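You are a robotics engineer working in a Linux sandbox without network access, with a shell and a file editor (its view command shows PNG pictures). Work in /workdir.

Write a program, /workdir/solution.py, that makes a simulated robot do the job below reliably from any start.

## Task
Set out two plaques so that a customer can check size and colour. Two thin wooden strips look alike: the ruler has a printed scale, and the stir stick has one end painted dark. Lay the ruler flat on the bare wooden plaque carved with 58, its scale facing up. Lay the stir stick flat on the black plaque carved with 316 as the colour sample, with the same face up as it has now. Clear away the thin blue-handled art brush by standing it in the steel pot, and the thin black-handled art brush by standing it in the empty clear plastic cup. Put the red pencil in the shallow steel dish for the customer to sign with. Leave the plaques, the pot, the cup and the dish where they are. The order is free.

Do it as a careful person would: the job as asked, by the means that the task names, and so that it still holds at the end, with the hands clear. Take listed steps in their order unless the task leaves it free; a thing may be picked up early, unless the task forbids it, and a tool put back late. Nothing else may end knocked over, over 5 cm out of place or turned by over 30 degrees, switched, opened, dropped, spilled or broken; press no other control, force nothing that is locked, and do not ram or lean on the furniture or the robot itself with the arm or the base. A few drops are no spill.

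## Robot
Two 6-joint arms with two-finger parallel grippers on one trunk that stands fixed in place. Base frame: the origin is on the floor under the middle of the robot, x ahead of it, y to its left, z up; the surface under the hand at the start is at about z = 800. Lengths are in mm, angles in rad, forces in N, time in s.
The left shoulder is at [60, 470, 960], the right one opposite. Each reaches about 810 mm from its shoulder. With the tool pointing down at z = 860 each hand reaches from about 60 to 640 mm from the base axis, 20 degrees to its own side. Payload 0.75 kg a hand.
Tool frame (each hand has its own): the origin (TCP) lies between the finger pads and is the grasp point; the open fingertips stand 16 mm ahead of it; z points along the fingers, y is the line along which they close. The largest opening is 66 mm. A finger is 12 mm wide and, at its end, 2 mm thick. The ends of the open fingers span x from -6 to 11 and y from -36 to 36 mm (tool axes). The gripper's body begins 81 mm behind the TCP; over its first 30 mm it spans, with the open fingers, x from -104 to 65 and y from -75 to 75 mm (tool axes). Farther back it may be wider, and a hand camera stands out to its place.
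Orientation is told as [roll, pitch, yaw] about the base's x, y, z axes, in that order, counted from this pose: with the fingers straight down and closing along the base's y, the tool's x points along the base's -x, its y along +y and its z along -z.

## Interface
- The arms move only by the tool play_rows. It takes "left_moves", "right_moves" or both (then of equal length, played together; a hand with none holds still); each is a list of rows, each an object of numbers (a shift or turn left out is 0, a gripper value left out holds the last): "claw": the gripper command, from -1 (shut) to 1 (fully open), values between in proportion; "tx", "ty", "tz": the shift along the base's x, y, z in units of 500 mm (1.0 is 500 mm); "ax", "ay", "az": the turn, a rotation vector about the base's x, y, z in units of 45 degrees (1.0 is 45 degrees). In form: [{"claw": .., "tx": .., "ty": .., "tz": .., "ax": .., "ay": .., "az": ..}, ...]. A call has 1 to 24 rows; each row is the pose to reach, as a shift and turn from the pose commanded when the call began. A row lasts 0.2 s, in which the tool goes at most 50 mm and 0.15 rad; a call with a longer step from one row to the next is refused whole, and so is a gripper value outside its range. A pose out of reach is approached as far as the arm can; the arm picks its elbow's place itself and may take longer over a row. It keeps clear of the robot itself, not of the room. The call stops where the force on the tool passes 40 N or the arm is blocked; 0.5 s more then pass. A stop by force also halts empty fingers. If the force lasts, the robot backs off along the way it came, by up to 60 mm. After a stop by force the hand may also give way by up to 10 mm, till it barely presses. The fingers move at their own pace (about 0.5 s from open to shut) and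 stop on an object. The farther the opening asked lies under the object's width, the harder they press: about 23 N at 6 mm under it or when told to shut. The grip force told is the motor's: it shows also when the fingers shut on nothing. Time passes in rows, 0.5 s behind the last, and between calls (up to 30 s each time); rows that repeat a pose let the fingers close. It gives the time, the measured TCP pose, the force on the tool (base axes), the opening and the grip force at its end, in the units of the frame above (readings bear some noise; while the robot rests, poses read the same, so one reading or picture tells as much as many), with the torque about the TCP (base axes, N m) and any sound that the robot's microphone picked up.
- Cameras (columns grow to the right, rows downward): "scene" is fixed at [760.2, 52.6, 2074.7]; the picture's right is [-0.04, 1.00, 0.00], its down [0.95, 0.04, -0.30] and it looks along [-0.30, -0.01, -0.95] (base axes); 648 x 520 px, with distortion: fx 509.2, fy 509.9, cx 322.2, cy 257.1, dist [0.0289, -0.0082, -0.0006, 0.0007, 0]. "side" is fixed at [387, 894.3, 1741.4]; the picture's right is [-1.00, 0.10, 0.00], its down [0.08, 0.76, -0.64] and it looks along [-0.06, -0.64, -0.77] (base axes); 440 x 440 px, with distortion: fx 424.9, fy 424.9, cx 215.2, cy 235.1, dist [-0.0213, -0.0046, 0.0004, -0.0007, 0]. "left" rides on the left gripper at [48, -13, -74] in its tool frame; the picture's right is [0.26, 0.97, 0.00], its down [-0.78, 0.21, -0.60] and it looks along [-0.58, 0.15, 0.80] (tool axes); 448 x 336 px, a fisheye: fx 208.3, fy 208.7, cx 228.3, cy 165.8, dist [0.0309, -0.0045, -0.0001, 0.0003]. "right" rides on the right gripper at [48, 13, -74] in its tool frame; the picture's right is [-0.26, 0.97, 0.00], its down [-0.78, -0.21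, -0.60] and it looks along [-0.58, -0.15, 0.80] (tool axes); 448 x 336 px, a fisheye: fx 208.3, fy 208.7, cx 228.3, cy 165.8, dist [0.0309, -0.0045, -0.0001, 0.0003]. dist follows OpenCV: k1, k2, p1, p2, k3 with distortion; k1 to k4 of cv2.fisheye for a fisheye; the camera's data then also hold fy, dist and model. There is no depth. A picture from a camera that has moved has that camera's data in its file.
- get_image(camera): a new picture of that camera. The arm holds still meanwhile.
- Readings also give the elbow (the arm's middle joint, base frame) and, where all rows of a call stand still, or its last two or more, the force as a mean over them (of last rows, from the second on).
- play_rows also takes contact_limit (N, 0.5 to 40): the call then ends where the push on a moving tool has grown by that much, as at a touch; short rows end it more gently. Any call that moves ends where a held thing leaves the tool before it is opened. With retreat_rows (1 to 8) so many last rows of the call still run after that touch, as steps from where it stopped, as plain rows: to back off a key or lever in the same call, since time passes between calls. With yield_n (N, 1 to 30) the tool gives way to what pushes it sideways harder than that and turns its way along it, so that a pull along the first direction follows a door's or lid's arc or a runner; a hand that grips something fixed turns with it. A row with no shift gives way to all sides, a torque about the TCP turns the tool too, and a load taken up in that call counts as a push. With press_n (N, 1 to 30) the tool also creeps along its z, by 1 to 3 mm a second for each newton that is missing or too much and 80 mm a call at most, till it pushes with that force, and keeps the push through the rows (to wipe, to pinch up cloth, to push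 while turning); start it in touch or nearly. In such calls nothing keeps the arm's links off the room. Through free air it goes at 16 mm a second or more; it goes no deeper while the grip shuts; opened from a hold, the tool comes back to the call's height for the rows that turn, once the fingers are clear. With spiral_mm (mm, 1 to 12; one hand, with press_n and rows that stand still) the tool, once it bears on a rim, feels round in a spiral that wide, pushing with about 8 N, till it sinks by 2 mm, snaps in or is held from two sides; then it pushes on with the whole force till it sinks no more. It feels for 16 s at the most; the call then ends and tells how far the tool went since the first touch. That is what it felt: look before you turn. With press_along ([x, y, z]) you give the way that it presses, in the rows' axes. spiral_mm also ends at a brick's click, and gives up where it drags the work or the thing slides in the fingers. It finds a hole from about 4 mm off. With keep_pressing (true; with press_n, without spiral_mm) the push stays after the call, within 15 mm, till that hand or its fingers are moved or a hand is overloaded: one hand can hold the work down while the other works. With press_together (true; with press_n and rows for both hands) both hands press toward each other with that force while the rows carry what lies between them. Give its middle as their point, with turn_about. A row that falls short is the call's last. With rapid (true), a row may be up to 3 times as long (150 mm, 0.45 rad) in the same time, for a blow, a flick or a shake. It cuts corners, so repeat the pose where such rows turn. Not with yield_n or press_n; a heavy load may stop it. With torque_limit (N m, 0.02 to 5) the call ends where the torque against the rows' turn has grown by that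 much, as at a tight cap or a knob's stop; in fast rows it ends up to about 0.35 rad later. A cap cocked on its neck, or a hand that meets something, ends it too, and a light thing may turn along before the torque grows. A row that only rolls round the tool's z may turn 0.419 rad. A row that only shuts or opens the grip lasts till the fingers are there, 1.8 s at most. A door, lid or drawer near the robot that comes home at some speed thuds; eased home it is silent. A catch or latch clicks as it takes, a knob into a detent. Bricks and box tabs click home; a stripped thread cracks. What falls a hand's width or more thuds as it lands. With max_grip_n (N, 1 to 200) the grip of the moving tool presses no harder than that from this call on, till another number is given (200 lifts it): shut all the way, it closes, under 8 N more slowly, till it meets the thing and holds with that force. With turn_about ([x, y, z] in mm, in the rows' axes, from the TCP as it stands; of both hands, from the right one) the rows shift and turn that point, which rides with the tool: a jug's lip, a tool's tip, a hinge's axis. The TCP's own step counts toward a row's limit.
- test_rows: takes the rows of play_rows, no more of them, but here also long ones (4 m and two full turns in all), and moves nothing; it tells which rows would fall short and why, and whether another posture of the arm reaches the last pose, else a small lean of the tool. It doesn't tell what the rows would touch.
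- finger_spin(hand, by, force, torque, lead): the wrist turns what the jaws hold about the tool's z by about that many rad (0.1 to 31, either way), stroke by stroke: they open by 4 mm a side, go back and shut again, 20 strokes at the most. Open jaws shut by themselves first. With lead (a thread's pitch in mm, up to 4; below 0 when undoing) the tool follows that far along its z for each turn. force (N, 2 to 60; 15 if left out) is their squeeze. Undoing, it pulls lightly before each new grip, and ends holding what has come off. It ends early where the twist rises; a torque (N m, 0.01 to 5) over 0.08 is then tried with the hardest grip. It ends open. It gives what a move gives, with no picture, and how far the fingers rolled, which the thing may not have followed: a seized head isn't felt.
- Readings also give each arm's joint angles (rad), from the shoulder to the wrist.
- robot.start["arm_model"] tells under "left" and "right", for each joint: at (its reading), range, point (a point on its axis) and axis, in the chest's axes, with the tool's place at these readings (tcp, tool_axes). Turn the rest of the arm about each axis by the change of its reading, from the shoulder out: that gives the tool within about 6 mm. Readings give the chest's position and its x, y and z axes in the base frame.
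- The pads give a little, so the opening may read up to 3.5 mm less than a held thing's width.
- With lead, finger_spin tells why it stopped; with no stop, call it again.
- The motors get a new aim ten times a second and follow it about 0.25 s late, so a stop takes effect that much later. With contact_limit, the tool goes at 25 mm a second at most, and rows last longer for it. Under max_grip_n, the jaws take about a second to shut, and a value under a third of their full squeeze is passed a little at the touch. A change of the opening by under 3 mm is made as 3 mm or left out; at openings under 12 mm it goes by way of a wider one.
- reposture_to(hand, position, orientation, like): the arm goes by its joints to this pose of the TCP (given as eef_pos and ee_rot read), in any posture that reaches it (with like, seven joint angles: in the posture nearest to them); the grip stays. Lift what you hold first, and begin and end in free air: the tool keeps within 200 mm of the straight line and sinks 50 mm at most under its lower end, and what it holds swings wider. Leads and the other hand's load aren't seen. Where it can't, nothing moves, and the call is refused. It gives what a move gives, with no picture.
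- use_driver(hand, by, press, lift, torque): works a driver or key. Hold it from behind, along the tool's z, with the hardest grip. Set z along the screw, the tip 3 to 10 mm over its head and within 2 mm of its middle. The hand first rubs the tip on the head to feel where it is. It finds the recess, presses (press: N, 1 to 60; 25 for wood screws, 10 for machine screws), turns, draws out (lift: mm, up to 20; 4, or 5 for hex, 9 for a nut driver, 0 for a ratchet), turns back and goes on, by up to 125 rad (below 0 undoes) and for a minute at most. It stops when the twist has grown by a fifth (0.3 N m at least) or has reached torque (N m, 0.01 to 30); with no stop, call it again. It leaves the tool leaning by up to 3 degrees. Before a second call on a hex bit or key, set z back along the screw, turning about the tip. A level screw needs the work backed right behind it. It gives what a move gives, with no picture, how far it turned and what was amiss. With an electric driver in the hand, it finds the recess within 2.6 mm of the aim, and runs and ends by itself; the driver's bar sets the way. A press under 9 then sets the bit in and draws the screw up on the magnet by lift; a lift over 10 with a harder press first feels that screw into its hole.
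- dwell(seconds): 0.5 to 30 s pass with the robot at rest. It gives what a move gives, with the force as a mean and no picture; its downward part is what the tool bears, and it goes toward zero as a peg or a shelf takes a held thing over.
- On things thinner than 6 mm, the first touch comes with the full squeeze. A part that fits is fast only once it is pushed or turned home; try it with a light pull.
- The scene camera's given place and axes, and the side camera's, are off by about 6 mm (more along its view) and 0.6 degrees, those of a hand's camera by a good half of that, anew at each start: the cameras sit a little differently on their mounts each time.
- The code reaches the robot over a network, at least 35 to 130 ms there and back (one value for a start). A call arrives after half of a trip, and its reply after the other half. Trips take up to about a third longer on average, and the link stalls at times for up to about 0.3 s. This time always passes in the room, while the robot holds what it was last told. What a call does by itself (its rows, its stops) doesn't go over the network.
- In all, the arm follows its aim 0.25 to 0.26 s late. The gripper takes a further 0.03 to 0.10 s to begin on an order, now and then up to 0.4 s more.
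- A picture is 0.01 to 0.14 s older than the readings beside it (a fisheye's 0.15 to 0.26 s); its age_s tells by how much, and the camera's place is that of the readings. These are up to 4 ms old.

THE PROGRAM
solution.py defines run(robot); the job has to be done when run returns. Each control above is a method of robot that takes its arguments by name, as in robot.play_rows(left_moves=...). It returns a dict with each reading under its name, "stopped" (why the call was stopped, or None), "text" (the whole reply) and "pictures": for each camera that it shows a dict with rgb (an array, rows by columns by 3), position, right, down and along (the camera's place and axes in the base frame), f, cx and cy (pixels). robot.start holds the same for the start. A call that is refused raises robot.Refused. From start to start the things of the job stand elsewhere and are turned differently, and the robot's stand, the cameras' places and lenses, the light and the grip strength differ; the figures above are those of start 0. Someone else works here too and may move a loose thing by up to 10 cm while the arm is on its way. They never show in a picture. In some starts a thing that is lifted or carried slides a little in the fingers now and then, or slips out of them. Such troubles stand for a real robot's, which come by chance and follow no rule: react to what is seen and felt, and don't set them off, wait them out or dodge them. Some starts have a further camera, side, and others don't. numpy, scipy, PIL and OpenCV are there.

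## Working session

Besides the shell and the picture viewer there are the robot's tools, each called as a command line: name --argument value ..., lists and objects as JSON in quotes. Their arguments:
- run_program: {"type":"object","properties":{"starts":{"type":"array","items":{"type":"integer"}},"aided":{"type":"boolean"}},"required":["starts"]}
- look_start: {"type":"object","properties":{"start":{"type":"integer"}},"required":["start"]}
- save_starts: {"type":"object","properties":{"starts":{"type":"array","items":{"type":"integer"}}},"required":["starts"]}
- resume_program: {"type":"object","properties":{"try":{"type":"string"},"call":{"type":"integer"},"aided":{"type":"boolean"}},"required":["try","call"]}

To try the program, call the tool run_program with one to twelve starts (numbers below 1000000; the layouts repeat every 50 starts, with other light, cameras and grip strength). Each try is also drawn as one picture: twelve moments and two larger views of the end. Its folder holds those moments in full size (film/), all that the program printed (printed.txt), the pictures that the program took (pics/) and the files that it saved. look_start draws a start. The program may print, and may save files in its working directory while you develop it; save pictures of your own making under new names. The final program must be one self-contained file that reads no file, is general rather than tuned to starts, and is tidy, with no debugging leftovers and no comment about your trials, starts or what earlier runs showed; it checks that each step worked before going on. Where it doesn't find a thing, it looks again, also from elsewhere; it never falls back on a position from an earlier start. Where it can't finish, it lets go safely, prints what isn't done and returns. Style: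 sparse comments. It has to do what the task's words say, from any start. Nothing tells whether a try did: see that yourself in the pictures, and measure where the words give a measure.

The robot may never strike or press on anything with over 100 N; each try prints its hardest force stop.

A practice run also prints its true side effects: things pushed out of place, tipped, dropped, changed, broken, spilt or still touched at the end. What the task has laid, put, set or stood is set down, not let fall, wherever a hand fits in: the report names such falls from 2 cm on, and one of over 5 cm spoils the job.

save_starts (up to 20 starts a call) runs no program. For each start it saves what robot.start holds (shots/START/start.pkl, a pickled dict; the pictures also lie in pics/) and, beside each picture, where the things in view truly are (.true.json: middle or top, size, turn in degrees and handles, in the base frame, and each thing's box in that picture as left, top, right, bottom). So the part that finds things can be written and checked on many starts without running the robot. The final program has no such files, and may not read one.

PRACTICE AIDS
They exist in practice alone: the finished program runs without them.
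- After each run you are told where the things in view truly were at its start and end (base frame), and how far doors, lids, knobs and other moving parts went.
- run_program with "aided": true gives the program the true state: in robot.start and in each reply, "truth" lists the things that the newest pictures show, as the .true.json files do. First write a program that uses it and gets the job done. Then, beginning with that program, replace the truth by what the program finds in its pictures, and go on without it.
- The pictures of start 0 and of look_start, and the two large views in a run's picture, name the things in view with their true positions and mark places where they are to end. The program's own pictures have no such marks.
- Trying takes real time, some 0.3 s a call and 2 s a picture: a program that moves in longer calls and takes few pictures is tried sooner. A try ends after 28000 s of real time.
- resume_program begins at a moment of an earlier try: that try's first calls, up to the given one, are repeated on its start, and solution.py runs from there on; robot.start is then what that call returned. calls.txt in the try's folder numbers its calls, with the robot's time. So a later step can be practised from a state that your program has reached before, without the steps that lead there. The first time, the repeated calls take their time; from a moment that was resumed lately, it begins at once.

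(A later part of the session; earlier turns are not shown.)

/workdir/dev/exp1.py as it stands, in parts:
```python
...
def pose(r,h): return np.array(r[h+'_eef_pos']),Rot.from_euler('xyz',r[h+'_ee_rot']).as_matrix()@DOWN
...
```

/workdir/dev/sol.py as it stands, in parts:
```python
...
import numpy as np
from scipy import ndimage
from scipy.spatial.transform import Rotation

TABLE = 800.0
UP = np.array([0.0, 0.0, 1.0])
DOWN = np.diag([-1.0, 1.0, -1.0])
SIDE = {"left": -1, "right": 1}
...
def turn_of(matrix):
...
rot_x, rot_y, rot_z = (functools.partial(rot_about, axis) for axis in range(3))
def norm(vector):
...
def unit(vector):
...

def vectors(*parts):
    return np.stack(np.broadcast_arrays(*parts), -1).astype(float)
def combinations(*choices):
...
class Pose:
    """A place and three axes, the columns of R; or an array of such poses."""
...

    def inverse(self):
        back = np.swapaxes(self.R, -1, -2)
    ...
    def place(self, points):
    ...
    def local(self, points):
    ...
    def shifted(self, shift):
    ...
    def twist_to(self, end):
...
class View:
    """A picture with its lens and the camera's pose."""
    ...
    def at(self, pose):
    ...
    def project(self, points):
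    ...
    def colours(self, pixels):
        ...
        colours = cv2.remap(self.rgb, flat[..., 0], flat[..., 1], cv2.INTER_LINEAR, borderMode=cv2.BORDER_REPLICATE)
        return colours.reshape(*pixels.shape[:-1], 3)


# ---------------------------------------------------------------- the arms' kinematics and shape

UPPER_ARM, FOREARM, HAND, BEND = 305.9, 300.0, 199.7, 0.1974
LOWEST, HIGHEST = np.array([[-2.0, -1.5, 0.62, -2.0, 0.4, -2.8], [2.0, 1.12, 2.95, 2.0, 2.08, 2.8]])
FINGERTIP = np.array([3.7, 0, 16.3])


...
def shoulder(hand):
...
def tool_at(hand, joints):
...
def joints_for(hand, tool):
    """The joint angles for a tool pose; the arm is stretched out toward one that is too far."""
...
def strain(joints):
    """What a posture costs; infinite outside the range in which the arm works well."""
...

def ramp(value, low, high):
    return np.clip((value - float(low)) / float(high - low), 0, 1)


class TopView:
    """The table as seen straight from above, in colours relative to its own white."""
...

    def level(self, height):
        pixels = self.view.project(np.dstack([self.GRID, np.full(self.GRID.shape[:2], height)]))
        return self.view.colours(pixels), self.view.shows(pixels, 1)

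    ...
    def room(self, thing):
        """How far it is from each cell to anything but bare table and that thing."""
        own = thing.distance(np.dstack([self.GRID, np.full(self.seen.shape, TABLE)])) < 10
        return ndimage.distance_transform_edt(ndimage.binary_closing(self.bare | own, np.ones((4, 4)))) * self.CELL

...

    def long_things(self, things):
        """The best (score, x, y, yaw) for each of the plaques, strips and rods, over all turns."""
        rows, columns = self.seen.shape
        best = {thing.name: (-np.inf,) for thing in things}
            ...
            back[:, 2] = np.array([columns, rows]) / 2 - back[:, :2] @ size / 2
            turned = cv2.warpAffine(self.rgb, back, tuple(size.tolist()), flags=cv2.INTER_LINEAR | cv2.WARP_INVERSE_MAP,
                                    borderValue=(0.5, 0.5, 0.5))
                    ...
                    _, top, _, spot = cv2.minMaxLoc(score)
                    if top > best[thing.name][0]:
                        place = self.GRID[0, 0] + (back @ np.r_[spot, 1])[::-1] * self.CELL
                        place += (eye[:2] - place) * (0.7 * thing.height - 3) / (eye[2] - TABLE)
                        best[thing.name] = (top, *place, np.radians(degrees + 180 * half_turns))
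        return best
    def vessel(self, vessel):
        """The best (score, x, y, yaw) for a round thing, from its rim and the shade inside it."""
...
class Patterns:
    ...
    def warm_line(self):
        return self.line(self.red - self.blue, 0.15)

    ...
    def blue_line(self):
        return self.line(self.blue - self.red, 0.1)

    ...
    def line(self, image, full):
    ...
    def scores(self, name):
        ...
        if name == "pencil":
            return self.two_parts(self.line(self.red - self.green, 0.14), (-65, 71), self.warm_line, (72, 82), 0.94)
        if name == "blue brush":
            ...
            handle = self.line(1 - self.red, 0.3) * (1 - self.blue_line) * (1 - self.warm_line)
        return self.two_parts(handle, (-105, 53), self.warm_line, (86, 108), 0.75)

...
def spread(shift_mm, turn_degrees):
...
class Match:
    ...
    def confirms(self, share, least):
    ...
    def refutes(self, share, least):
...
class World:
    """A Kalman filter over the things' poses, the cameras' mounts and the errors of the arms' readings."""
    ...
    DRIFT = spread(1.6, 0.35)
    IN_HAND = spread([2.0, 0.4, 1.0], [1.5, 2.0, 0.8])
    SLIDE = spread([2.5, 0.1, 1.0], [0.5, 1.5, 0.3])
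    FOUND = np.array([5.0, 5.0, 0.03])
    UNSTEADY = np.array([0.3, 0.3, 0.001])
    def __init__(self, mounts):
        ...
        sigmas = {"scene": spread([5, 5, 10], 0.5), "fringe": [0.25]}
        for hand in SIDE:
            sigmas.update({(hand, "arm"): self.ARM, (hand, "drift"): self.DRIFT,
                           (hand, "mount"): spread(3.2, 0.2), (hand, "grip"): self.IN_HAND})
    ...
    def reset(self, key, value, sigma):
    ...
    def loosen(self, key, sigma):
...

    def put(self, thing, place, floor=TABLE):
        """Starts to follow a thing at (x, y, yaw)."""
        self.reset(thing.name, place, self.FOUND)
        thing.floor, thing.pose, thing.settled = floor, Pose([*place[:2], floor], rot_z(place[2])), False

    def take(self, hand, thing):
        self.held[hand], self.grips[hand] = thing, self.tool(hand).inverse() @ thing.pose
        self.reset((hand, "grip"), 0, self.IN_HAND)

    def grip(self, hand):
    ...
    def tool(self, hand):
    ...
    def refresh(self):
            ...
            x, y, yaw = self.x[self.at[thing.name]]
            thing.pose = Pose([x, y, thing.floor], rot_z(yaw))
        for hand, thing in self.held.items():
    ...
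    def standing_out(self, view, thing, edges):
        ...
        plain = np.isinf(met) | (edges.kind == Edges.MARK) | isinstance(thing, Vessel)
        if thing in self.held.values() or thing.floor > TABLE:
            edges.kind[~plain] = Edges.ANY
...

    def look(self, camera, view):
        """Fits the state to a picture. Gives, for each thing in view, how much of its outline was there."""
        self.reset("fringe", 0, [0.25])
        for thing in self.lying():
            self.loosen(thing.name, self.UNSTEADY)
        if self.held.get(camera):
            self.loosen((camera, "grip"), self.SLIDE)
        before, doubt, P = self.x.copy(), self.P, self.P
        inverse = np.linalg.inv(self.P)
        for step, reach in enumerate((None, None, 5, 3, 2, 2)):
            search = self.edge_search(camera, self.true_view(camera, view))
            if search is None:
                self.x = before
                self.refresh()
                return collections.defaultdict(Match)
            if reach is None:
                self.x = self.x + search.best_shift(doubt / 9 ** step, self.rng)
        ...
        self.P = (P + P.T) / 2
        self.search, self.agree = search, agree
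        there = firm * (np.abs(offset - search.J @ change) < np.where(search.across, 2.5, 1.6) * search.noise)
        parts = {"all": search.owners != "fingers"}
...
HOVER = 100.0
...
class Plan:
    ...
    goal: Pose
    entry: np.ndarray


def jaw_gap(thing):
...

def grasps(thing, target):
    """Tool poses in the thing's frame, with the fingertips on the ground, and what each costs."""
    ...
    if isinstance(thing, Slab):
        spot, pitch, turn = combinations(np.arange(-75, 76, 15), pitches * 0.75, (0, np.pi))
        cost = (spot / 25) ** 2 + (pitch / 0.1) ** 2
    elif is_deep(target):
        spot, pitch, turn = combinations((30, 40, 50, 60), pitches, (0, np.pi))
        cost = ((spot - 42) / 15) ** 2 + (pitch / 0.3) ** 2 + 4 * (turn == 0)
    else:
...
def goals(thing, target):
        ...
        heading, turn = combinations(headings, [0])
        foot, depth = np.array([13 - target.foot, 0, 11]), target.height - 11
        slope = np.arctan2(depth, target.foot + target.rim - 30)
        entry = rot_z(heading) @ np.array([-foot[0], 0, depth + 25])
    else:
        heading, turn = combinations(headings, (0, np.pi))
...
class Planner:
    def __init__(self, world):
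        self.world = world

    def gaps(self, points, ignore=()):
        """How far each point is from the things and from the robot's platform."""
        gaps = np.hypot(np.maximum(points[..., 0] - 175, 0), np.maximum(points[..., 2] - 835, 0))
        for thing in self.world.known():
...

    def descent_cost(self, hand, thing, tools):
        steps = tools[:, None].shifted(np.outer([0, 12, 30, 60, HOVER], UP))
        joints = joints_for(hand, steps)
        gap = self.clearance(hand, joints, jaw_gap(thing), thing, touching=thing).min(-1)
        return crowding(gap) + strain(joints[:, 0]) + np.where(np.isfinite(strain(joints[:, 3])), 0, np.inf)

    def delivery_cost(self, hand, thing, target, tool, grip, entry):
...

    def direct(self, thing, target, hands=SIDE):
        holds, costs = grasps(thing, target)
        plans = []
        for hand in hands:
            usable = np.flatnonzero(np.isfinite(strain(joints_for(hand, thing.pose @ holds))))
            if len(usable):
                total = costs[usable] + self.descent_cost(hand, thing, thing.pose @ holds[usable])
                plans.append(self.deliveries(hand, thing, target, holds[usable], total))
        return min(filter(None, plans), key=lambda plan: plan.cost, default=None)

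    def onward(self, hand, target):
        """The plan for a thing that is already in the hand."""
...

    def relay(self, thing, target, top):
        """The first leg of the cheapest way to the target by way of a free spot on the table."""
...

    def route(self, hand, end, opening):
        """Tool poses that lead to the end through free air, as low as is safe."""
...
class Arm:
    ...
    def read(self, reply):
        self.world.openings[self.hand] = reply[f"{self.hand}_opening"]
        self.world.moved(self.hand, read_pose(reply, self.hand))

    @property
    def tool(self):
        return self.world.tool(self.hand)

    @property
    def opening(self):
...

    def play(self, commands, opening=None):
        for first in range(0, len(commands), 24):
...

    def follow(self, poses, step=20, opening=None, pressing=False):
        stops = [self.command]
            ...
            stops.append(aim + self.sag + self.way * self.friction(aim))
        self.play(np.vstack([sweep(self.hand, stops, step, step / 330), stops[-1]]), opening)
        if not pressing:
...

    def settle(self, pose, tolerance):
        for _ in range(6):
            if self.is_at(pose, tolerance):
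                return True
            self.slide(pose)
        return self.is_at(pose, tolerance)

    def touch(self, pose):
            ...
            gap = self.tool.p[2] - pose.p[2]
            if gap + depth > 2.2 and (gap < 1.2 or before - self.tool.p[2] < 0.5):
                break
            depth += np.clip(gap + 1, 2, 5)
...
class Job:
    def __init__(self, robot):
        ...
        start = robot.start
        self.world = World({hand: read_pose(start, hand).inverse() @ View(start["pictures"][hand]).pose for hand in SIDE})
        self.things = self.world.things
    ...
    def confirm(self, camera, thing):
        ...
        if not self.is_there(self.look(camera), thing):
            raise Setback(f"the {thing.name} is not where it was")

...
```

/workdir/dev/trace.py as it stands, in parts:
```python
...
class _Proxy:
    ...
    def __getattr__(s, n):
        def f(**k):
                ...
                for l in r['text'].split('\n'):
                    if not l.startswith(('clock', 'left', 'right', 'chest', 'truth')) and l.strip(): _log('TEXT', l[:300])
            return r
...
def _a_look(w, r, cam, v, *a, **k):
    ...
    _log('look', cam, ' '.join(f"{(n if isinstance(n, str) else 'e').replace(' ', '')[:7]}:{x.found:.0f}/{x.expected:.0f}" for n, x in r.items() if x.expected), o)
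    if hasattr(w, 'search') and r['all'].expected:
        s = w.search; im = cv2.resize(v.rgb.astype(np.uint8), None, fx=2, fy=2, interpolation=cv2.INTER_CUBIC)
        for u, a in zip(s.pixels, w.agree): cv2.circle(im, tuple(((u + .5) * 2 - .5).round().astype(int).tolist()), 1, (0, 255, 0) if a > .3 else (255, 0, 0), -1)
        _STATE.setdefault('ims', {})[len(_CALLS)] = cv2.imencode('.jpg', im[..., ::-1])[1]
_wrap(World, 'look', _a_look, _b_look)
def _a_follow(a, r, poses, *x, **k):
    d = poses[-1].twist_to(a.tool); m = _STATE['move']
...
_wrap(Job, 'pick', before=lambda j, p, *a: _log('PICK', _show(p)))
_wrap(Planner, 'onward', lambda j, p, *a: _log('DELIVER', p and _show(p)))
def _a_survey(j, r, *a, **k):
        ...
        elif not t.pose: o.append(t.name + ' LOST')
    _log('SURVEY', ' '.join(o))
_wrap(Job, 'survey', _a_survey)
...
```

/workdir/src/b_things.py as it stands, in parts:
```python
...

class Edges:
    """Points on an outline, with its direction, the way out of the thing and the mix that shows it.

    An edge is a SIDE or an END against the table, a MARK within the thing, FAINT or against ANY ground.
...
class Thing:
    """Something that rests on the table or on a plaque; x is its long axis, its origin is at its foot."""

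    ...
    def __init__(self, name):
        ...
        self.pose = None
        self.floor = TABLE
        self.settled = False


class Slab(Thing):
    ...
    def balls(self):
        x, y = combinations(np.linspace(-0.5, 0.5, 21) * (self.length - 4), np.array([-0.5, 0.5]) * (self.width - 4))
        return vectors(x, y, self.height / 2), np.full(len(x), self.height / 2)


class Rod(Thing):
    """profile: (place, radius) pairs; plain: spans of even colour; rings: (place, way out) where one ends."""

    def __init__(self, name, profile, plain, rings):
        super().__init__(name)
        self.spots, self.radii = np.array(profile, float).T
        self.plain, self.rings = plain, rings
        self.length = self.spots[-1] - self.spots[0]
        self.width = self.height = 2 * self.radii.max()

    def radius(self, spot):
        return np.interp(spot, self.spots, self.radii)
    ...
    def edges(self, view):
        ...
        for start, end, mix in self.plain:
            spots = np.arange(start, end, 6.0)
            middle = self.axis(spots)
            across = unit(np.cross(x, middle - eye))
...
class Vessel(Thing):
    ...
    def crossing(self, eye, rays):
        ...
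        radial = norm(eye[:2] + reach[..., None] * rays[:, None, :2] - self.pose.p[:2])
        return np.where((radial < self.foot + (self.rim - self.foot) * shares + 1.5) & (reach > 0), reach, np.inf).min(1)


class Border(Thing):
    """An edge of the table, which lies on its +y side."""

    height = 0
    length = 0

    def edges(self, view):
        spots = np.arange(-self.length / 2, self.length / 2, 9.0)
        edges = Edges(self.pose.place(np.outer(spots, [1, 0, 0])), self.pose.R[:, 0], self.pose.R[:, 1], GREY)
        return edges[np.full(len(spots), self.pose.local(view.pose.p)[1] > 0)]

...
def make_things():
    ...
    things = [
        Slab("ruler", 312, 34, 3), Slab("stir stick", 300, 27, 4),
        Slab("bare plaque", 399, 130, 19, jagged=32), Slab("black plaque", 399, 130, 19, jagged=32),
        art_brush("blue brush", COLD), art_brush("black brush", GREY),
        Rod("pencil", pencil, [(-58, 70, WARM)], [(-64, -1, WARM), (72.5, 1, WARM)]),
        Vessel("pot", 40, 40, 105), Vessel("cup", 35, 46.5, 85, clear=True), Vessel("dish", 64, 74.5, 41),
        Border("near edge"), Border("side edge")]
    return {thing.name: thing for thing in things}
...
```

View /workdir/view/h.png

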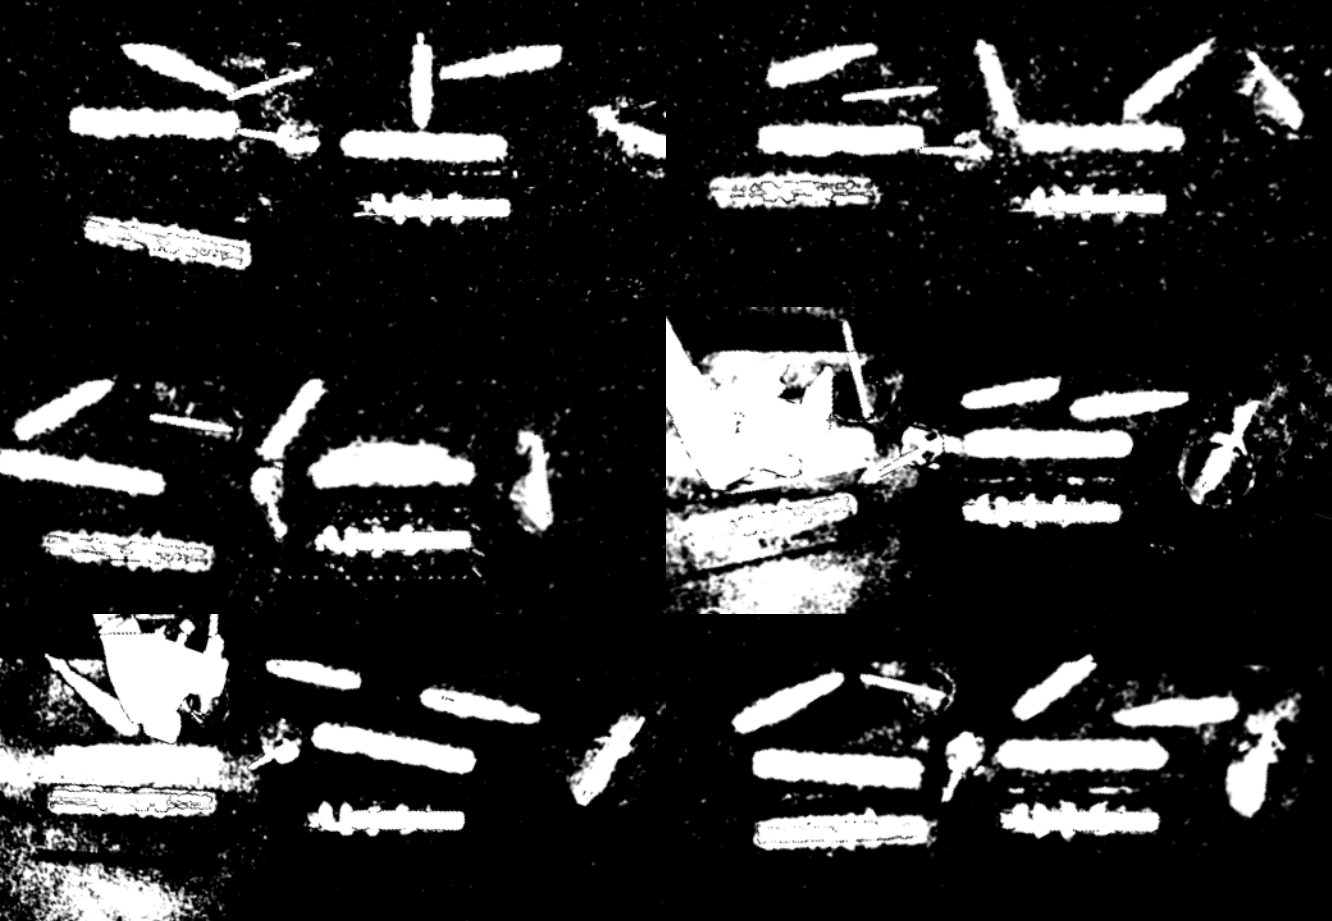

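```bash
cd /workdir; python - <<'E'
def edit(p,*pairs):
    s=open(p).read()
    for a,b in pairs:
        assert s.count(a)==1,(p,a,s.count(a))
        s=s.replace(a,b)
    open(p,'w').write(s)
def span(p,a,b,new):
    s=open(p).read(); i=s.index(a); j=s.index(b,i) if b else len(s); open(p,'w').write(s[:i]+new+s[j:])

edit('src/a_geometry.py',
('from scipy import ndimage\n','from scipy import ndimage, optimize\n'),
('''def vectors(*parts):''','''def ramp(value, low, high):
    return np.clip((value - float(low)) / float(high - low), 0, 1)


def vectors(*parts):'''),
('''    def inverse(self):''','''    @property
    def yaw(self):
        return np.arctan2(self.R[..., 1, 0], self.R[..., 0, 0])

    def inverse(self):'''),
('''        return colours.reshape(*pixels.shape[:-1], 3)
''','''        return colours.reshape(*pixels.shape[:-1], 3)

    def changes(self, earlier, points):
        """From 0 to 1, how much each point looks unlike it did in an earlier picture of the same camera."""
        difference = copy.copy(self)
        difference.rgb = cv2.GaussianBlur(self.rgb - earlier.rgb, (0, 0), 0.8)
        grain = np.median(norm(difference.rgb))
        return ramp(norm(difference.colours(self.project(points))), 2 * grain + 4, 3 * grain + 9)
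'''))

edit('src/b_things.py',
('''    """Something that rests on the table or on a plaque; x is its long axis, its origin is at its foot."""''',
 '''    """Its x is its long axis and its origin is at its foot; seat is its height and tilt where it lies."""'''),
('''        self.floor = TABLE
        self.settled = False
''','''        self.seat = FLAT
        self.settled = False
'''),
('''

class Edges:''','''FLAT = Pose(TABLE * UP, np.eye(3))


class Edges:'''),
('''        return vectors(x, y, self.height / 2), np.full(len(x), self.height / 2)
''','''        return vectors(x, y, self.height / 2), np.full(len(x), self.height / 2)

    def holds(self, thing):
        return self.spans(self.pose.local(thing.pose.place(thing.balls()[0])))

    def spans(self, points):
        return (np.abs(points[..., :2]) < [self.length / 2 - 8, self.width / 2 - 2]).all((-1, -2))

    def resting_poses(self, thing):
        """The ways, in its own frame, in which a strip can lie wholly on this plaque."""
        x, y, yaw = combinations(np.linspace(-40, 40, 9), np.linspace(-48, 48, 25), np.radians(np.linspace(-16, 16, 17)))
        poses = Pose(vectors(x, y, self.height), rot_z(yaw))
        return poses[self.spans(poses.place(thing.balls()[0]))]
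'''),
('''            spots = np.arange(start, end, 6.0)
''','''            spots = np.linspace(start, end, max(7, int((end - start) / 6)))
'''),
('''        return np.where((radial < self.foot + (self.rim - self.foot) * shares + 1.5) & (reach > 0), reach, np.inf).min(1)
''','''        return np.where((radial < self.foot + (self.rim - self.foot) * shares + 1.5) & (reach > 0), reach, np.inf).min(1)

    def holds(self, thing):
        return norm(thing.pose.place(thing.balls()[0])[:, :2] - self.pose.p[:2]).min() < self.foot - 5

    def resting_poses(self, thing):
        """The ways, in its own frame, in which a rod can lean on this vessel's rim."""
        heading, skew, inset = combinations(np.radians(np.arange(0, 360, 2)), np.linspace(-0.6, 0.6, 9), (3, 14, 28))
        foot = rot_z(heading + skew)[..., 0] * (inset - self.foot)[:, None] + 4 * UP
        way = unit(rot_z(heading) @ np.array([self.rim - 4, 0, self.height + 3]) - foot)
        R = rot_z(np.arctan2(way[:, 1], way[:, 0])) @ rot_y(-np.arcsin(way[:, 2]))
        return Pose(foot + R @ np.array([thing.length / 2, 0, -thing.height / 2]), R)
'''))

edit('src/c_search.py',
('''def ramp(value, low, high):
    return np.clip((value - float(low)) / float(high - low), 0, 1)


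''',''),
('''    def level(self, height):
        pixels = self.view.project(np.dstack([self.GRID, np.full(self.GRID.shape[:2], height)]))
''','''    def points(self, height):
        return np.dstack([self.GRID, np.full(self.GRID.shape[:2], height)])

    def level(self, height):
        pixels = self.view.project(self.points(height))
'''),
('''        own = thing.distance(np.dstack([self.GRID, np.full(self.seen.shape, TABLE)])) < 10
''','''        own = thing.distance(self.points(TABLE)) < 10
'''),
('''    def long_things(self, things):
        """The best (score, x, y, yaw) for each of the plaques, strips and rods, over all turns."""
''','''    def long_things(self, things, shown=None):
        """The best (score, x, y, yaw) for plaques, strips and rods; cells that are not shown count as bare."""
        rgb = self.rgb if shown is None else (1 + shown[..., None] * (self.rgb - 1)).astype(np.float32)
'''),
('''cv2.warpAffine(self.rgb, back''','''cv2.warpAffine(rgb, back'''),
('''                    if top > best[thing.name][0]:
''','''                    yaw = np.radians(degrees + 180 * half_turns)
                    if thing.pose and thing.name == "stir stick":
                        top += 0.04 * np.cos(yaw - thing.pose.yaw)
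                    if top > best[thing.name][0]:
'''),
('''(top, *place, np.radians(degrees + 180 * half_turns))''','''(top, *place, yaw)'''),
('self.line(self.blue - self.red, 0.1)','self.line(self.blue - self.red, 0.07)'),
('self.line(self.red - self.green, 0.14), (-65, 71), self.warm_line, (72, 82), 0.94','self.line(self.red - self.green, 0.09), (-64, 72), self.warm_line, (73, 83), 0.94'),
('self.line(self.red - self.blue, 0.15)','self.line(self.red - self.blue, 0.11)'),
('(-105, 53), self.warm_line, (86, 108)','(-105, 51), self.warm_line, (84, 106)'))

edit('src/d_world.py',
('''    IN_HAND = spread([2.0, 0.4, 1.0], [1.5, 2.0, 0.8])
    SLIDE = spread([2.5, 0.1, 1.0], [0.5, 1.5, 0.3])
''','''    IN_HAND = spread([2.0, 0.25, 1.0], [2.5, 1.2, 0.4])
    CREEP = spread([1.5, 0.05, 0.5], [0.5, 0.7, 0.1])
    SLIDE = spread([9, 0.05, 2], [1, 9, 0.1])
'''),
('''    def put(self, thing, place, floor=TABLE):
        """Starts to follow a thing at (x, y, yaw)."""
        self.reset(thing.name, place, self.FOUND)
        thing.floor, thing.pose, thing.settled = floor, Pose([*place[:2], floor], rot_z(place[2])), False

    def take(self, hand, thing):
        self.held[hand], self.grips[hand] = thing, self.tool(hand).inverse() @ thing.pose
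        self.reset((hand, "grip"), 0, self.IN_HAND)
''','''    def state(self):
        return self.x.copy(), self.P.copy()

    def restore(self, state):
        self.x, self.P = state[0].copy(), state[1].copy()
        self.refresh()

    def put(self, thing, place, seat=FLAT):
        """Starts to follow a thing at (x, y, yaw)."""
        self.reset(thing.name, place, self.FOUND)
        thing.seat, thing.settled = seat, False
        thing.pose = Pose([*place[:2], 0], rot_z(place[2])) @ seat

    def seat(self, thing, place):
        """How a fallen thing comes to rest at (x, y, yaw): with its middle as low as what lies under it allows."""
        x, y = combinations(np.linspace(-1, 1, 61) * (thing.length / 2 - 5), np.array([-1, 1]) * max(thing.width / 2 - 5, 0))
        points = Pose([*place[:2], TABLE], rot_z(place[2])).place(vectors(x, y, 0))
        eye, heights = points.mean(0) + 1e5 * UP, np.zeros(len(x))
        for under in self.known():
            beside = isinstance(under, Vessel) and norm(points - under.pose.p).min() > under.foot - 5
            if under is not thing and not isinstance(under, Border) and not beside:
                heights = np.maximum(heights, norm(points - eye) - under.crossing(eye, unit(points - eye)))
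        roll = (None, None) if y.any() else (0, 0)
        z, along, across = optimize.linprog([1, 0, 0], -vectors(1, x, y), -heights, bounds=[(0, None), (None, None), roll]).x
        return Pose((TABLE + z) * UP, rot_y(-np.arctan(along)) @ rot_x(np.arctan(across)))

    def take(self, hand, thing):
        """The jaws centre what they grip, and turn it into line."""
        grip = self.tool(hand).inverse() @ thing.pose
        R = rot_z(-np.arctan(grip.R[1, 0] / grip.R[0, 0])) @ grip.R
        self.held[hand], self.grips[hand] = thing, Pose([grip.p[0], -R[1, 2] * thing.height / 2, grip.p[2]], R)
        self.reset((hand, "grip"), 0, self.IN_HAND)
'''),
('''Pose([x, y, thing.floor], rot_z(yaw))''','''Pose([x, y, 0], rot_z(yaw)) @ thing.seat'''),
('''thing.floor > TABLE:''','''thing.seat.p[2] > TABLE + 1:'''),
('''    def look(self, camera, view):
        """Fits the state to a picture. Gives, for each thing in view, how much of its outline was there."""
''','''    def look(self, camera, view):
        """Like fit, but first tries whether a held thing has slid in the fingers."""
        if self.held.get(camera):
            state, part = self.state(), self.at[camera, "grip"]
            self.loosen((camera, "grip"), self.SLIDE)
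            seen = self.fit(camera, view)
            slid = (np.abs(self.x[part] - state[0][part]) > 0.55 * self.SLIDE)[[0, 4]].any()
            if slid and seen[self.held[camera].name].confirms(0.7, 6):
                return seen
            self.restore(state)
            self.loosen((camera, "grip"), self.CREEP)
        return self.fit(camera, view)

    def fit(self, camera, view):
        """Fits the state to a picture. Gives, for each thing in view, how much of its outline was there."""
'''),
('''        if self.held.get(camera):
            self.loosen((camera, "grip"), self.SLIDE)
        before, doubt''','''        before, doubt'''),
('''        self.search, self.agree = search, agree
''',''),
)

edit('src/e_plan.py',
('''    entry: np.ndarray
''','''    entry: np.ndarray
    drag: bool = False
'''),
('''def grasps(thing, target):''','''def table_spot(pose):
    spot = Thing("table")
    spot.pose = pose
    return spot


def cheapest(plans):
    return min(filter(None, plans), key=lambda plan: plan.cost, default=None)


def grasps(thing, target):'''),
('np.arange(-75, 76, 15)','np.arange(-120, 121, 15)'),
('''cost = ((spot - 42) / 15) ** 2 +''','''cost = ((spot - 45) / 12) ** 2 +'''),
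('''combinations((30, 40, 50, 60), pitches''','''combinations((25, 35, 45, 55, 65), pitches'''),
('''        foot, depth = np.array([13 - target.foot, 0, 11]), target.height - 11
''','''        foot, depth = np.array([13 - target.foot, 0, 12]), target.height - 12
'''),
('''        entry = rot_z(heading) @ np.array([-foot[0], 0, depth + 25])
''','''        entry = rot_z(heading) @ np.array([-0.7 * foot[0], 0, depth + 30])
'''),
('''        self.world = world

    def gaps''','''        self.world = world
        self.setbacks = collections.Counter()
        self.rng = np.random.default_rng(0)

    def gaps'''),
('''        gap = self.clearance(hand, joints, jaw_gap(thing), thing, touching=thing).min(-1)
        return crowding(gap) + strain(joints[:, 0]) + np.where(np.isfinite(strain(joints[:, 3])), 0, np.inf)
''','''        gap = self.clearance(hand, joints, opening, thing, touching=self.bed(thing)).min(-1)
        tips = tools.place(FINGERTIP + np.outer([-0.5, 0.5], [0, opening, 0]))[..., 2].min(-1)
        possible = np.isfinite(strain(joints[:, 3])) & (tips > TABLE - 2)
        return crowding(gap) + strain(joints[:, 0]) + np.where(possible, 0, np.inf)
'''),
('''    def descent_cost(self, hand, thing, tools):''','''    def bed(self, thing):
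        """The plaque on which a thing lies flat, or else the thing itself."""
        plaques = [under for under in self.world.known() if getattr(under, "jagged", 0) and thing.pose.R[2, 2] > 0.995
                   and thing.pose.p[2] > TABLE + under.height - 3 and under.distance(thing.pose.p) < 10]
        return plaques[0] if plaques else thing

    def descent_cost(self, hand, thing, tools, opening):'''),
('''        holds, costs = grasps(thing, target)
        plans = []
''','''        holds, costs = grasps(thing, target)
        costs += self.rng.uniform(0, 3, len(costs)) * max(self.setbacks[thing] - 1, 0)
        plans = []
'''),
('thing.pose @ holds[usable])','thing.pose @ holds[usable], jaw_gap(thing))'),
('''        return min(filter(None, plans), key=lambda plan: plan.cost, default=None)

    def onward''','''        return cheapest(plans)

    def onward'''),
('''    def direct(self, thing, target, hands=SIDE):''','''    def direct(self, thing, target):'''),
('''        for hand in hands:
''','''        for hand in SIDE:
'''))
span('src/e_plan.py','    def relay(','    def route(','''    def set_down(self, hand, top, near):
        """The plan that lays the held thing on a free spot."""
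        poses, room = self.free_spots(self.world.held[hand], top)
        order = np.argsort(norm(poses.p - near) / 100 + (np.maximum(50 - room, 0) / 12) ** 2)
        return next(filter(None, (self.onward(hand, table_spot(poses[index])) for index in order[:400])), None)

    def direct_from(self, pose, thing, target):
        start, thing.pose = thing.pose, pose
        plan = self.direct(thing, target)
        thing.pose = start
        return plan

    def relay(self, thing, target, top):
        """The first leg of the cheapest way to the target by way of a free spot on the table."""
        poses, room = self.free_spots(thing, top)
        holds, costs = grasps(thing, target)
        nearest = min(SIDE, key=lambda hand: norm(shoulder(hand) - target.pose.p))
        first = min(SIDE, key=lambda hand: norm(shoulder(hand) - thing.pose.p))
        easiest = np.argsort(costs)[:4]
        rough = (strain(joints_for(nearest, poses[:, None] @ holds[easiest])) + costs[easiest]).min(-1)
        rough += (np.maximum(norm(poses.p - shoulder(first)) - 540, 0) / 25) ** 2 + (np.maximum(50 - room, 0) / 12) ** 2
        best = None
        for index in np.argsort(rough + norm(poses.p - thing.pose.p) / 300)[:25]:
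            leg = self.direct(thing, table_spot(poses[index]))
            rest = leg and self.direct_from(poses[index], thing, target)
            if rest:
                leg.cost += rest.cost + (max(50 - room[index], 0) / 12) ** 2 + 10
                best = cheapest([best, leg])
                if best.cost < 20:
                    break
        return best

    def drag(self, thing, target):
        """The plan that pulls a strip clear with the shut fingertips, where there is no room to grip it."""
        start, plans = Pose([*thing.pose.p[:2], TABLE], rot_z(thing.pose.yaw)), []
        turn, pitch = combinations((0, np.pi), (-0.2, 0, 0.2))
        R = start.R @ rot_z(turn) @ rot_y(pitch) @ DOWN
        tools = Pose(thing.pose.place(thing.height * UP) - R @ FINGERTIP, R)
        costs = {hand: self.descent_cost(hand, thing, tools, 0) + (pitch / 0.1) ** 2 for hand in SIDE}
        hand = min(SIDE, key=lambda hand: costs[hand].min())
        for x, y in combinations((-45, 0, 45), (-40, -22, 0, 22, 40)).T:
            end = start @ Pose([x, y, 0], np.eye(3))
            gaps = [self.gaps(pose.place(thing.balls()[0]), [thing]).min() for pose in [start] + between(start, end, 10)]
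            rest = min(gaps) > min(gaps[0] - 1, 4) and end.p[0] > 265 and self.direct_from(end, thing, target)
            if rest and np.isfinite(costs[hand].min()):
                press = thing.pose.inverse() @ tools[costs[hand].argmin()]
                cost = costs[hand].min() + rest.cost + np.hypot(x, y) / 15 + 25
                plans.append(Plan(cost, hand, thing, target, press, end, end.p - start.p, drag=True))
        return cheapest(plans)

    def plan(self, thing, target, top):
        plan = self.direct(thing, target)
        if not plan or plan.cost > 18:
            plan = cheapest([plan, self.relay(thing, target, top)])
        if not plan and isinstance(thing, Slab):
            plan = self.drag(thing, target)
        return plan

''')

span('src/f_arm.py','    def play(','    def follow(','''    def play(self, commands, opening=None, **options):
        for first in range(0, len(commands), 24):
            start, rows = tool_at(self.hand, self.command), []
            for joints in commands[first:first + 24]:
                twist = start.twist_to(tool_at(self.hand, joints)) / np.repeat([500, np.pi / 4], 3)
                rows.append(dict(zip(("tx", "ty", "tz", "ax", "ay", "az"), twist.tolist())))
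            if opening is not None:
                rows[0]["claw"] = float(np.clip(opening / 33 - 1, -1, 1))
            try:
                reply = self.robot.play_rows(**{f"{self.hand}_moves": rows}, **options)
            except self.robot.Refused as refusal:
                raise Setback(f"the {self.hand} arm refused a move: {refusal}") from refusal
            self.command = joints
            self.read(reply)
            if reply["stopped"]:
                self.start_anew()
            thing = self.world.held[self.hand]
            if thing and (self.opening < 0.45 * thing.width or "left the tool" in (reply["stopped"] or "")):
                self.world.held[self.hand] = None
                raise Setback(f"the {thing.name} slipped out of the fingers")
            if reply["stopped"]:
                raise Setback(f"the {self.hand} arm was stopped: {reply['stopped']}")

''')
edit('src/f_arm.py',
('''opening=None, pressing=False):''','''opening=None, pressing=False, **options):'''),
('''stops[-1]]), opening)''','''stops[-1]]), opening, **options)'''),
('''    def settle(self, pose, tolerance):
        for _ in range(6):
            if self.is_at(pose, tolerance):
                return True
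            self.slide(pose)
        return self.is_at(pose, tolerance)
''','''    def settle(self, pose, tolerance, tries=5):
        for _ in range(tries):
            if not self.is_at(pose, tolerance):
                self.slide(pose)
'''),
('''            if gap + depth > 2.2 and (gap < 1.2 or before - self.tool.p[2] < 0.5):
''','''            if gap < -2 or gap + depth > 2.2 and (gap < 1.2 or before - self.tool.p[2] < 0.5):
'''))
E
cat > src/g_job.py <<'E'
# ---------------------------------------------------------------- the job

TARGETS = {"ruler": "bare plaque", "stir stick": "black plaque", "pencil": "dish", "blue brush": "pot", "black brush": "cup"}
LOOKOUTS = [(hand, Pose([x, -y * side, 1090], DOWN)) for x, y in ((280, 400), (330, 150)) for hand, side in SIDE.items()]
MOST_SETBACKS = 7


class Job:
    def __init__(self, robot):
        self.robot = robot
        start = robot.start
        self.world = World({hand: read_pose(start, hand).inverse() @ View(start["pictures"][hand]).pose for hand in SIDE})
        self.things = self.world.things
        self.targets = {self.things[name]: self.things[target] for name, target in TARGETS.items()}
        self.arms = {hand: Arm(robot, self.world, hand) for hand in SIDE}
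        self.planner = Planner(self.world)
        self.top = None
        self.last_seen = {}
        self.practised, self.delivered, self.handled, self.sought = set(), set(), set(), set()

    # ------------------------------------------------------------ looking

    def picture(self, camera):
        view = View(self.robot.get_image(camera=camera)["pictures"][camera])
        if camera in SIDE:
            self.world.moved(camera, view.pose @ self.world.mounts[camera].inverse())
        return view

    def look(self, camera):
        return self.world.look(camera, self.picture(camera))

    def find(self, things, camera, view, top, shown=None):
        """Searches a picture for the things and checks their outlines; those that aren't there lose their pose."""
        found = top.long_things([thing for thing in things if not isinstance(thing, Vessel)], shown)
        for thing in things:
            score, *place = top.vessel(thing) if isinstance(thing, Vessel) else found[thing.name]
            thing.pose, thing.settled = None, False
            if score > 0.35:
                self.world.put(thing, place, self.world.seat(thing, place) if thing in self.handled else FLAT)
        seen = self.world.look(camera, view) if things else None
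        for thing in things:
            if seen[thing.name].refutes(0.45, 8):
                thing.pose = None

    def trace(self, thing, view):
        """Tells from what has changed since a thing was last seen whether it is in its place now, or where else."""
        target, now, share = self.targets[thing], self.top.view, 0
        earlier, footprint = self.last_seen[thing]
        if target.pose:
            poses = target.pose @ target.resting_poses(thing)
            shares = now.changes(earlier, poses.place(thing.balls()[0][4:] * [1, 0.6, 1])).mean(-1)
            share, resting = shares.max(), poses[shares.argmax()]
        if share < 0.6 or thing not in self.delivered:
            shown = np.maximum(now.changes(earlier, self.top.points(TABLE + 3)), footprint)
            self.find([thing], "scene", view, self.top, shown)
        if share >= 0.6 and (thing in self.delivered or not thing.pose or target.holds(thing)):
            thing.pose, thing.settled = resting, True
            self.delivered.add(thing)
        else:
            self.delivered.discard(thing)

    def survey(self):
        """Brings what is known of every thing up to date, with the arms out of the scene camera's way."""
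        self.park()
        world, view = self.world, self.picture("scene")
        seen = world.look("scene", view)
        self.top = TopView(world.true_view("scene", view))
        astray = [thing for thing in [*self.targets.values(), *self.targets]
                  if thing not in world.held.values() and not is_there(seen, thing, 0.7)]
        for axis, name in enumerate(("near edge", "side edge")):
            border = None if self.things[name].pose else self.top.border(axis)
            if border:
                world.put(self.things[name], border[0])
                self.things[name].length = border[1]
        self.find([thing for thing in astray if thing not in self.last_seen], "scene", view, self.top)
        for thing in astray:
            if thing in self.last_seen:
                self.trace(thing, view)
        for thing in self.targets:
            if thing.pose and not thing.settled:
                self.last_seen[thing] = view, thing.distance(self.top.points(TABLE + 3)) < 28
        if set(self.lost()) - self.sought and not any(world.held.values()):
            self.look_around()
        self.sought = set(self.lost())

    def lost(self):
        return [thing for thing in [*self.targets.values(), *self.targets] if not thing.pose]

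    def look_around(self):
        for hand, lookout in LOOKOUTS:
            if self.lost():
                self.travel(self.arms[hand], lookout, 66)
                view = self.picture(hand)
                self.world.look(hand, view)
                top = TopView(self.world.true_view(hand, view))
                shown = self.world.sight(hand, top.view)(top.points(TABLE).reshape(-1, 3)).reshape(top.seen.shape)
                self.find(self.lost(), hand, view, top, shown)
                self.park()

    def confirm(self, hand, thing):
        state = self.world.state()
        self.world.loosen(thing.name, [2, 2, 0.005])
        if not is_there(self.look(hand), thing, 0.6):
            self.world.restore(state)
            raise Setback(f"the {thing.name} is not where it was")

    def check_delivery(self, hand, target):
        thing, seen = self.world.held[hand], self.look(hand)
        if target in self.targets.values():
            if seen[thing.name].refutes(0.35, 8) or seen[thing.name, "ends"].refutes(0.25, 3):
                raise Setback(f"the {thing.name} has shifted in the fingers")
            if seen[target.name].refutes(0.35, 15) or self.look("scene")[target.name].refutes(0.35, 6):
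                raise Setback(f"the {target.name} is not where it was")

    # ------------------------------------------------------------ moving

    def travel(self, arm, pose, opening=None):
        stops = self.planner.route(arm.hand, pose, max(arm.opening, opening or 0))
        arm.follow(stops, 28 if self.world.held[arm.hand] else 42, opening)

    def park(self):
        for hand, arm in self.arms.items():
            if not arm.is_at(PARKED[hand], 30):
                self.travel(arm, PARKED[hand], None if self.world.held[hand] else 66)

    def approach(self, plan, opening):
        """Comes down on a thing step by step, looking at it on the way, until the fingertips touch."""
        arm, thing = self.arms[plan.hand], plan.thing

        def above(height):
            return (thing.pose @ plan.grasp).shifted(height * UP)

        if plan.hand not in self.practised:
            self.travel(arm, raised(plan.hand, above(0), TABLE + 220), jaw_gap(thing))
            self.confirm(plan.hand, thing)
            self.practised.add(plan.hand)
        self.travel(arm, raised(plan.hand, above(0), above(HOVER).p[2]), opening)
        self.confirm(plan.hand, thing)
        arm.settle(above(35), 4)
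        for _ in range(3):
            arm.settle(above(11), 1.3)
            self.confirm(plan.hand, thing)
            if arm.is_at(above(11), 2.2):
                break
        self.handled.add(thing)
        arm.touch(above(0))

    def drag(self, plan):
        arm = self.arms[plan.hand]
        self.approach(plan, 0)
        arm.follow([arm.tool] + between(arm.tool, arm.tool.shifted(plan.entry), 10), step=4, pressing=True, press_n=4)
        arm.slide(arm.tool.shifted(45 * UP), 10)

    def pick(self, plan):
        arm, thing = self.arms[plan.hand], plan.thing
        self.approach(plan, jaw_gap(thing))
        arm.set_opening(0)
        if not 0.45 * thing.width < arm.opening < thing.width + 4:
            raise Setback(f"the fingers did not get hold of the {thing.name}")
        self.world.take(plan.hand, thing)
        arm.slide(arm.tool.shifted(35 * UP), 10)
        self.look(plan.hand)

    def deliver(self, plan):
        hand, thing, target = plan.hand, plan.thing, plan.target
        arm, world = self.arms[hand], self.world

        def on_way(share):
            return target.pose @ plan.goal.shifted(share * plan.entry) @ world.grip(hand).inverse()

        self.travel(arm, on_way(1))
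        self.check_delivery(hand, target)
        if isinstance(target, Vessel):
            arm.settle(on_way(1), 3)
            arm.settle(on_way(0.4), 3)
            self.check_delivery(hand, target)
            arm.settle(on_way(0.12), 2, tries=3)
            arm.settle(on_way(0), 2.5, tries=2)
        else:
            arm.settle(on_way(0.4), 3)
            arm.settle(on_way(0), 1.5, tries=3)
        self.let_go(arm)
        if target in self.targets.values():
            thing.settled = True
            self.delivered.add(thing)
        else:
            world.put(thing, [*thing.pose.p[:2], thing.pose.yaw])
        arm.slide(arm.tool.shifted(-50 * arm.tool.R[:, 2]), 12)

    def let_go(self, arm):
        thing, self.world.held[arm.hand] = self.world.held[arm.hand], None
        arm.set_opening(thing.width + (11 if isinstance(thing, Slab) else 20))

    def back_off(self):
        """After a setback: frees the fingers of whatever they have caught, and lifts the hands."""
        for hand, arm in self.arms.items():
            if arm.tool.p[2] < TABLE + 250:
                if not self.world.held[hand] and arm.opening > 2:
                    arm.set_opening(arm.opening + 10 * arm.squeezing)
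                arm.slide(raised(hand, arm.tool, arm.tool.p[2] + 60), 10)

    # ------------------------------------------------------------ deciding

    def next_plan(self):
        planner = self.planner
        for hand, thing in self.world.held.items():
            if thing:
                target = self.targets[thing]
                again = target.pose and planner.setbacks[thing] in (1, 3)
                return again and planner.onward(hand, target) or planner.set_down(hand, self.top, shoulder(hand) * [6, 0.7, 0.8])
        waiting = [thing for thing, target in self.targets.items()
                   if thing.pose and target.pose and not thing.settled and planner.setbacks[thing] < MOST_SETBACKS]
        plans = []
        for thing in sorted(waiting, key=lambda thing: planner.setbacks[thing] // 3):
            plans.append(planner.plan(thing, self.targets[thing], self.top))
            if plans[-1] and plans[-1].cost < 22:
                break
        return cheapest(plans)

    def carry_out(self, plan):
        if plan.drag:
            return self.drag(plan)
        if not self.world.held[plan.hand]:
            self.pick(plan)
            plan = self.planner.onward(plan.hand, plan.target) or self.planner.set_down(plan.hand, self.top, plan.thing.pose.p)
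        if not plan:
            raise Setback("there is nowhere to take what the hand holds")
        self.deliver(plan)

    def work(self):
        troubled = False
        for _ in range(40):
            plan = None
            try:
                if troubled:
                    self.back_off()
                self.survey()
                plan, troubled = self.next_plan(), False
                if not plan:
                    break
                self.carry_out(plan)
            except Setback as setback:
                print(f"Trying again: {setback}.")
                self.planner.setbacks[plan and plan.thing] += 1
                troubled = True


def is_there(seen, thing, share):
    return seen[thing.name].confirms(share, 8) and not seen[thing.name, "ends"].refutes(0.25, 3)


def run(robot):
    job = Job(robot)
    job.work()
    for thing, target in job.targets.items():
        if not thing.settled:
            print(f"Not done: the {thing.name} is not in its place at the {target.name}.")


E
python - <<'E'
p='/workdir/src/f_arm.py'; s=open(p).read()
s=s.replace('''        self.world.openings[self.hand] = reply[f"{self.hand}_opening"]
''','''        self.squeezing = reply[f"{self.hand}_grip_force"] > 5
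        self.world.openings[self.hand] = reply[f"{self.hand}_opening"]
''')
open(p,'w').write(s)
p='/workdir/dev/trace.py'; s=open(p).read()
a=s.index("    if hasattr(w, 'search')"); b=s.index("        _STATE.setdefault('ims'")
s=s[:a]+'''    if 'search' in _STATE and r['all'].expected:
        s, (off, firm) = _STATE['search']; im = cv2.resize(v.rgb.astype(np.uint8), None, fx=2, fy=2, interpolation=cv2.INTER_CUBIC)
        for u, a in zip(s.pixels, firm * (np.abs(off) < 1.6 * s.noise)): cv2.circle(im, tuple(((u + .5) * 2 - .5).round().astype(int).tolist()), 1, (0, 255, 0) if a > .3 else (255, 0, 0), -1)
'''+s[b:]
s=s.replace("def _a_follow","_wrap(EdgeSearch, 'nearest_edges', lambda s, r, *a: _STATE.update(search=(s, r)))\ndef _a_follow")
s=s.replace("'left', 'right', 'chest', 'truth'","'left', 'right', 'chest', 'truth', 'taken'")
s=s.replace("_wrap(Planner, 'onward', lambda j, p, *a: _log('DELIVER', p and _show(p)))","""_wrap(Job, 'deliver', before=lambda j, p: _log('DELIVER', _show(p)))
_wrap(Job, 'drag', before=lambda j, p: _log('DRAG', _show(p), p.entry))
_wrap(TopView, 'long_things', lambda t, r, *a: r and _log('FOUND', {k: np.round(v, 2).tolist() for k, v in r.items()}))
_wrap(TopView, 'vessel', lambda t, r, v: _log('FOUND', v.name, np.round(r, 2).tolist()))
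_wrap(View, 'changes', lambda v, r, e, p: p.shape[1] < 100 and _STATE.setdefault('shares', []).append(f"{r.mean(-1).max():.2f}"))
_wrap(World, 'seat', lambda w, r, t, p: _log('SEAT', t.name, r.p[2].round(1), np.degrees(turn_of(r.R))))""")
s=s.replace("_log('SURVEY', ' '.join(o))","_log('SURVEY', ' '.join(o), 'shares', *_STATE.pop('shares', []))")
open(p,'w').write(s)
E
cd dev; python build.py trace.py; python -m pyflakes sol.py; cat tplan.py
```

```text
from tw import *
from truth import load
def truth_world(s):
    T=truth(s); w=World({})
    for h in SIDE: w.moved(h,PARKED[h]); w.openings[h]=66
    for n,t in w.things.items():
        if TN.get(n,n) in T: tt=T[TN.get(n,n)]; w.put(t,[*tt['centre'][:2],0 if n in TN else np.radians(tt['yaw'])])
    return w
def show(p):
    if not p: return 'NONE'
    g=p.grasp; tip=g.place(FINGERTIP); pitch=np.degrees(np.arcsin(g.R[0,2])); o=f"{p.hand[0]}{p.cost:.0f} s{tip[0]:.0f} p{pitch:.0f} f{int(g.R[0,0]>0)}"
    if isinstance(p.target,Slab): o+=f" @{p.goal.p[0]:.0f},{p.goal.p[1]:.0f},{np.degrees(np.arcsin(abs(p.goal.R[2,1]))):.0f}"
    if p.target.name=='table': o+=f" R{p.target.pose.p[0]:.0f},{p.target.pose.p[1]:.0f}"
    return o
if __name__=='__main__':
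  for s in map(int,sys.argv[1:]) if len(sys.argv)>1 else range(40):
    w=truth_world(s); pl=Planner(w); top=TopView(View(load(s)['pictures']['scene'])); o=[]; t0=time.time()
    x=top.GRID[...,0]; b=top.border(0); top.bare=(x>(b[0][0] if b else 250))&(np.abs(top.GRID[...,1])<600)
    for n,tn in TARGETS.items():
        th=w.things[n]; p=pl.plan(th,w.things[tn],top); t=show(p)
        if p and p.target.name=='table':
            th.pose=p.target.pose; p=pl.plan(th,w.things[tn],top); t+=' > '+show(p)
        if p: th.pose=p.target.pose@p.goal; th.settled=True
        o.append(t)
    print(s,' | '.join(o),f'{time.time()-t0:.1f}s')
python3.13: No module named pyflakes
```

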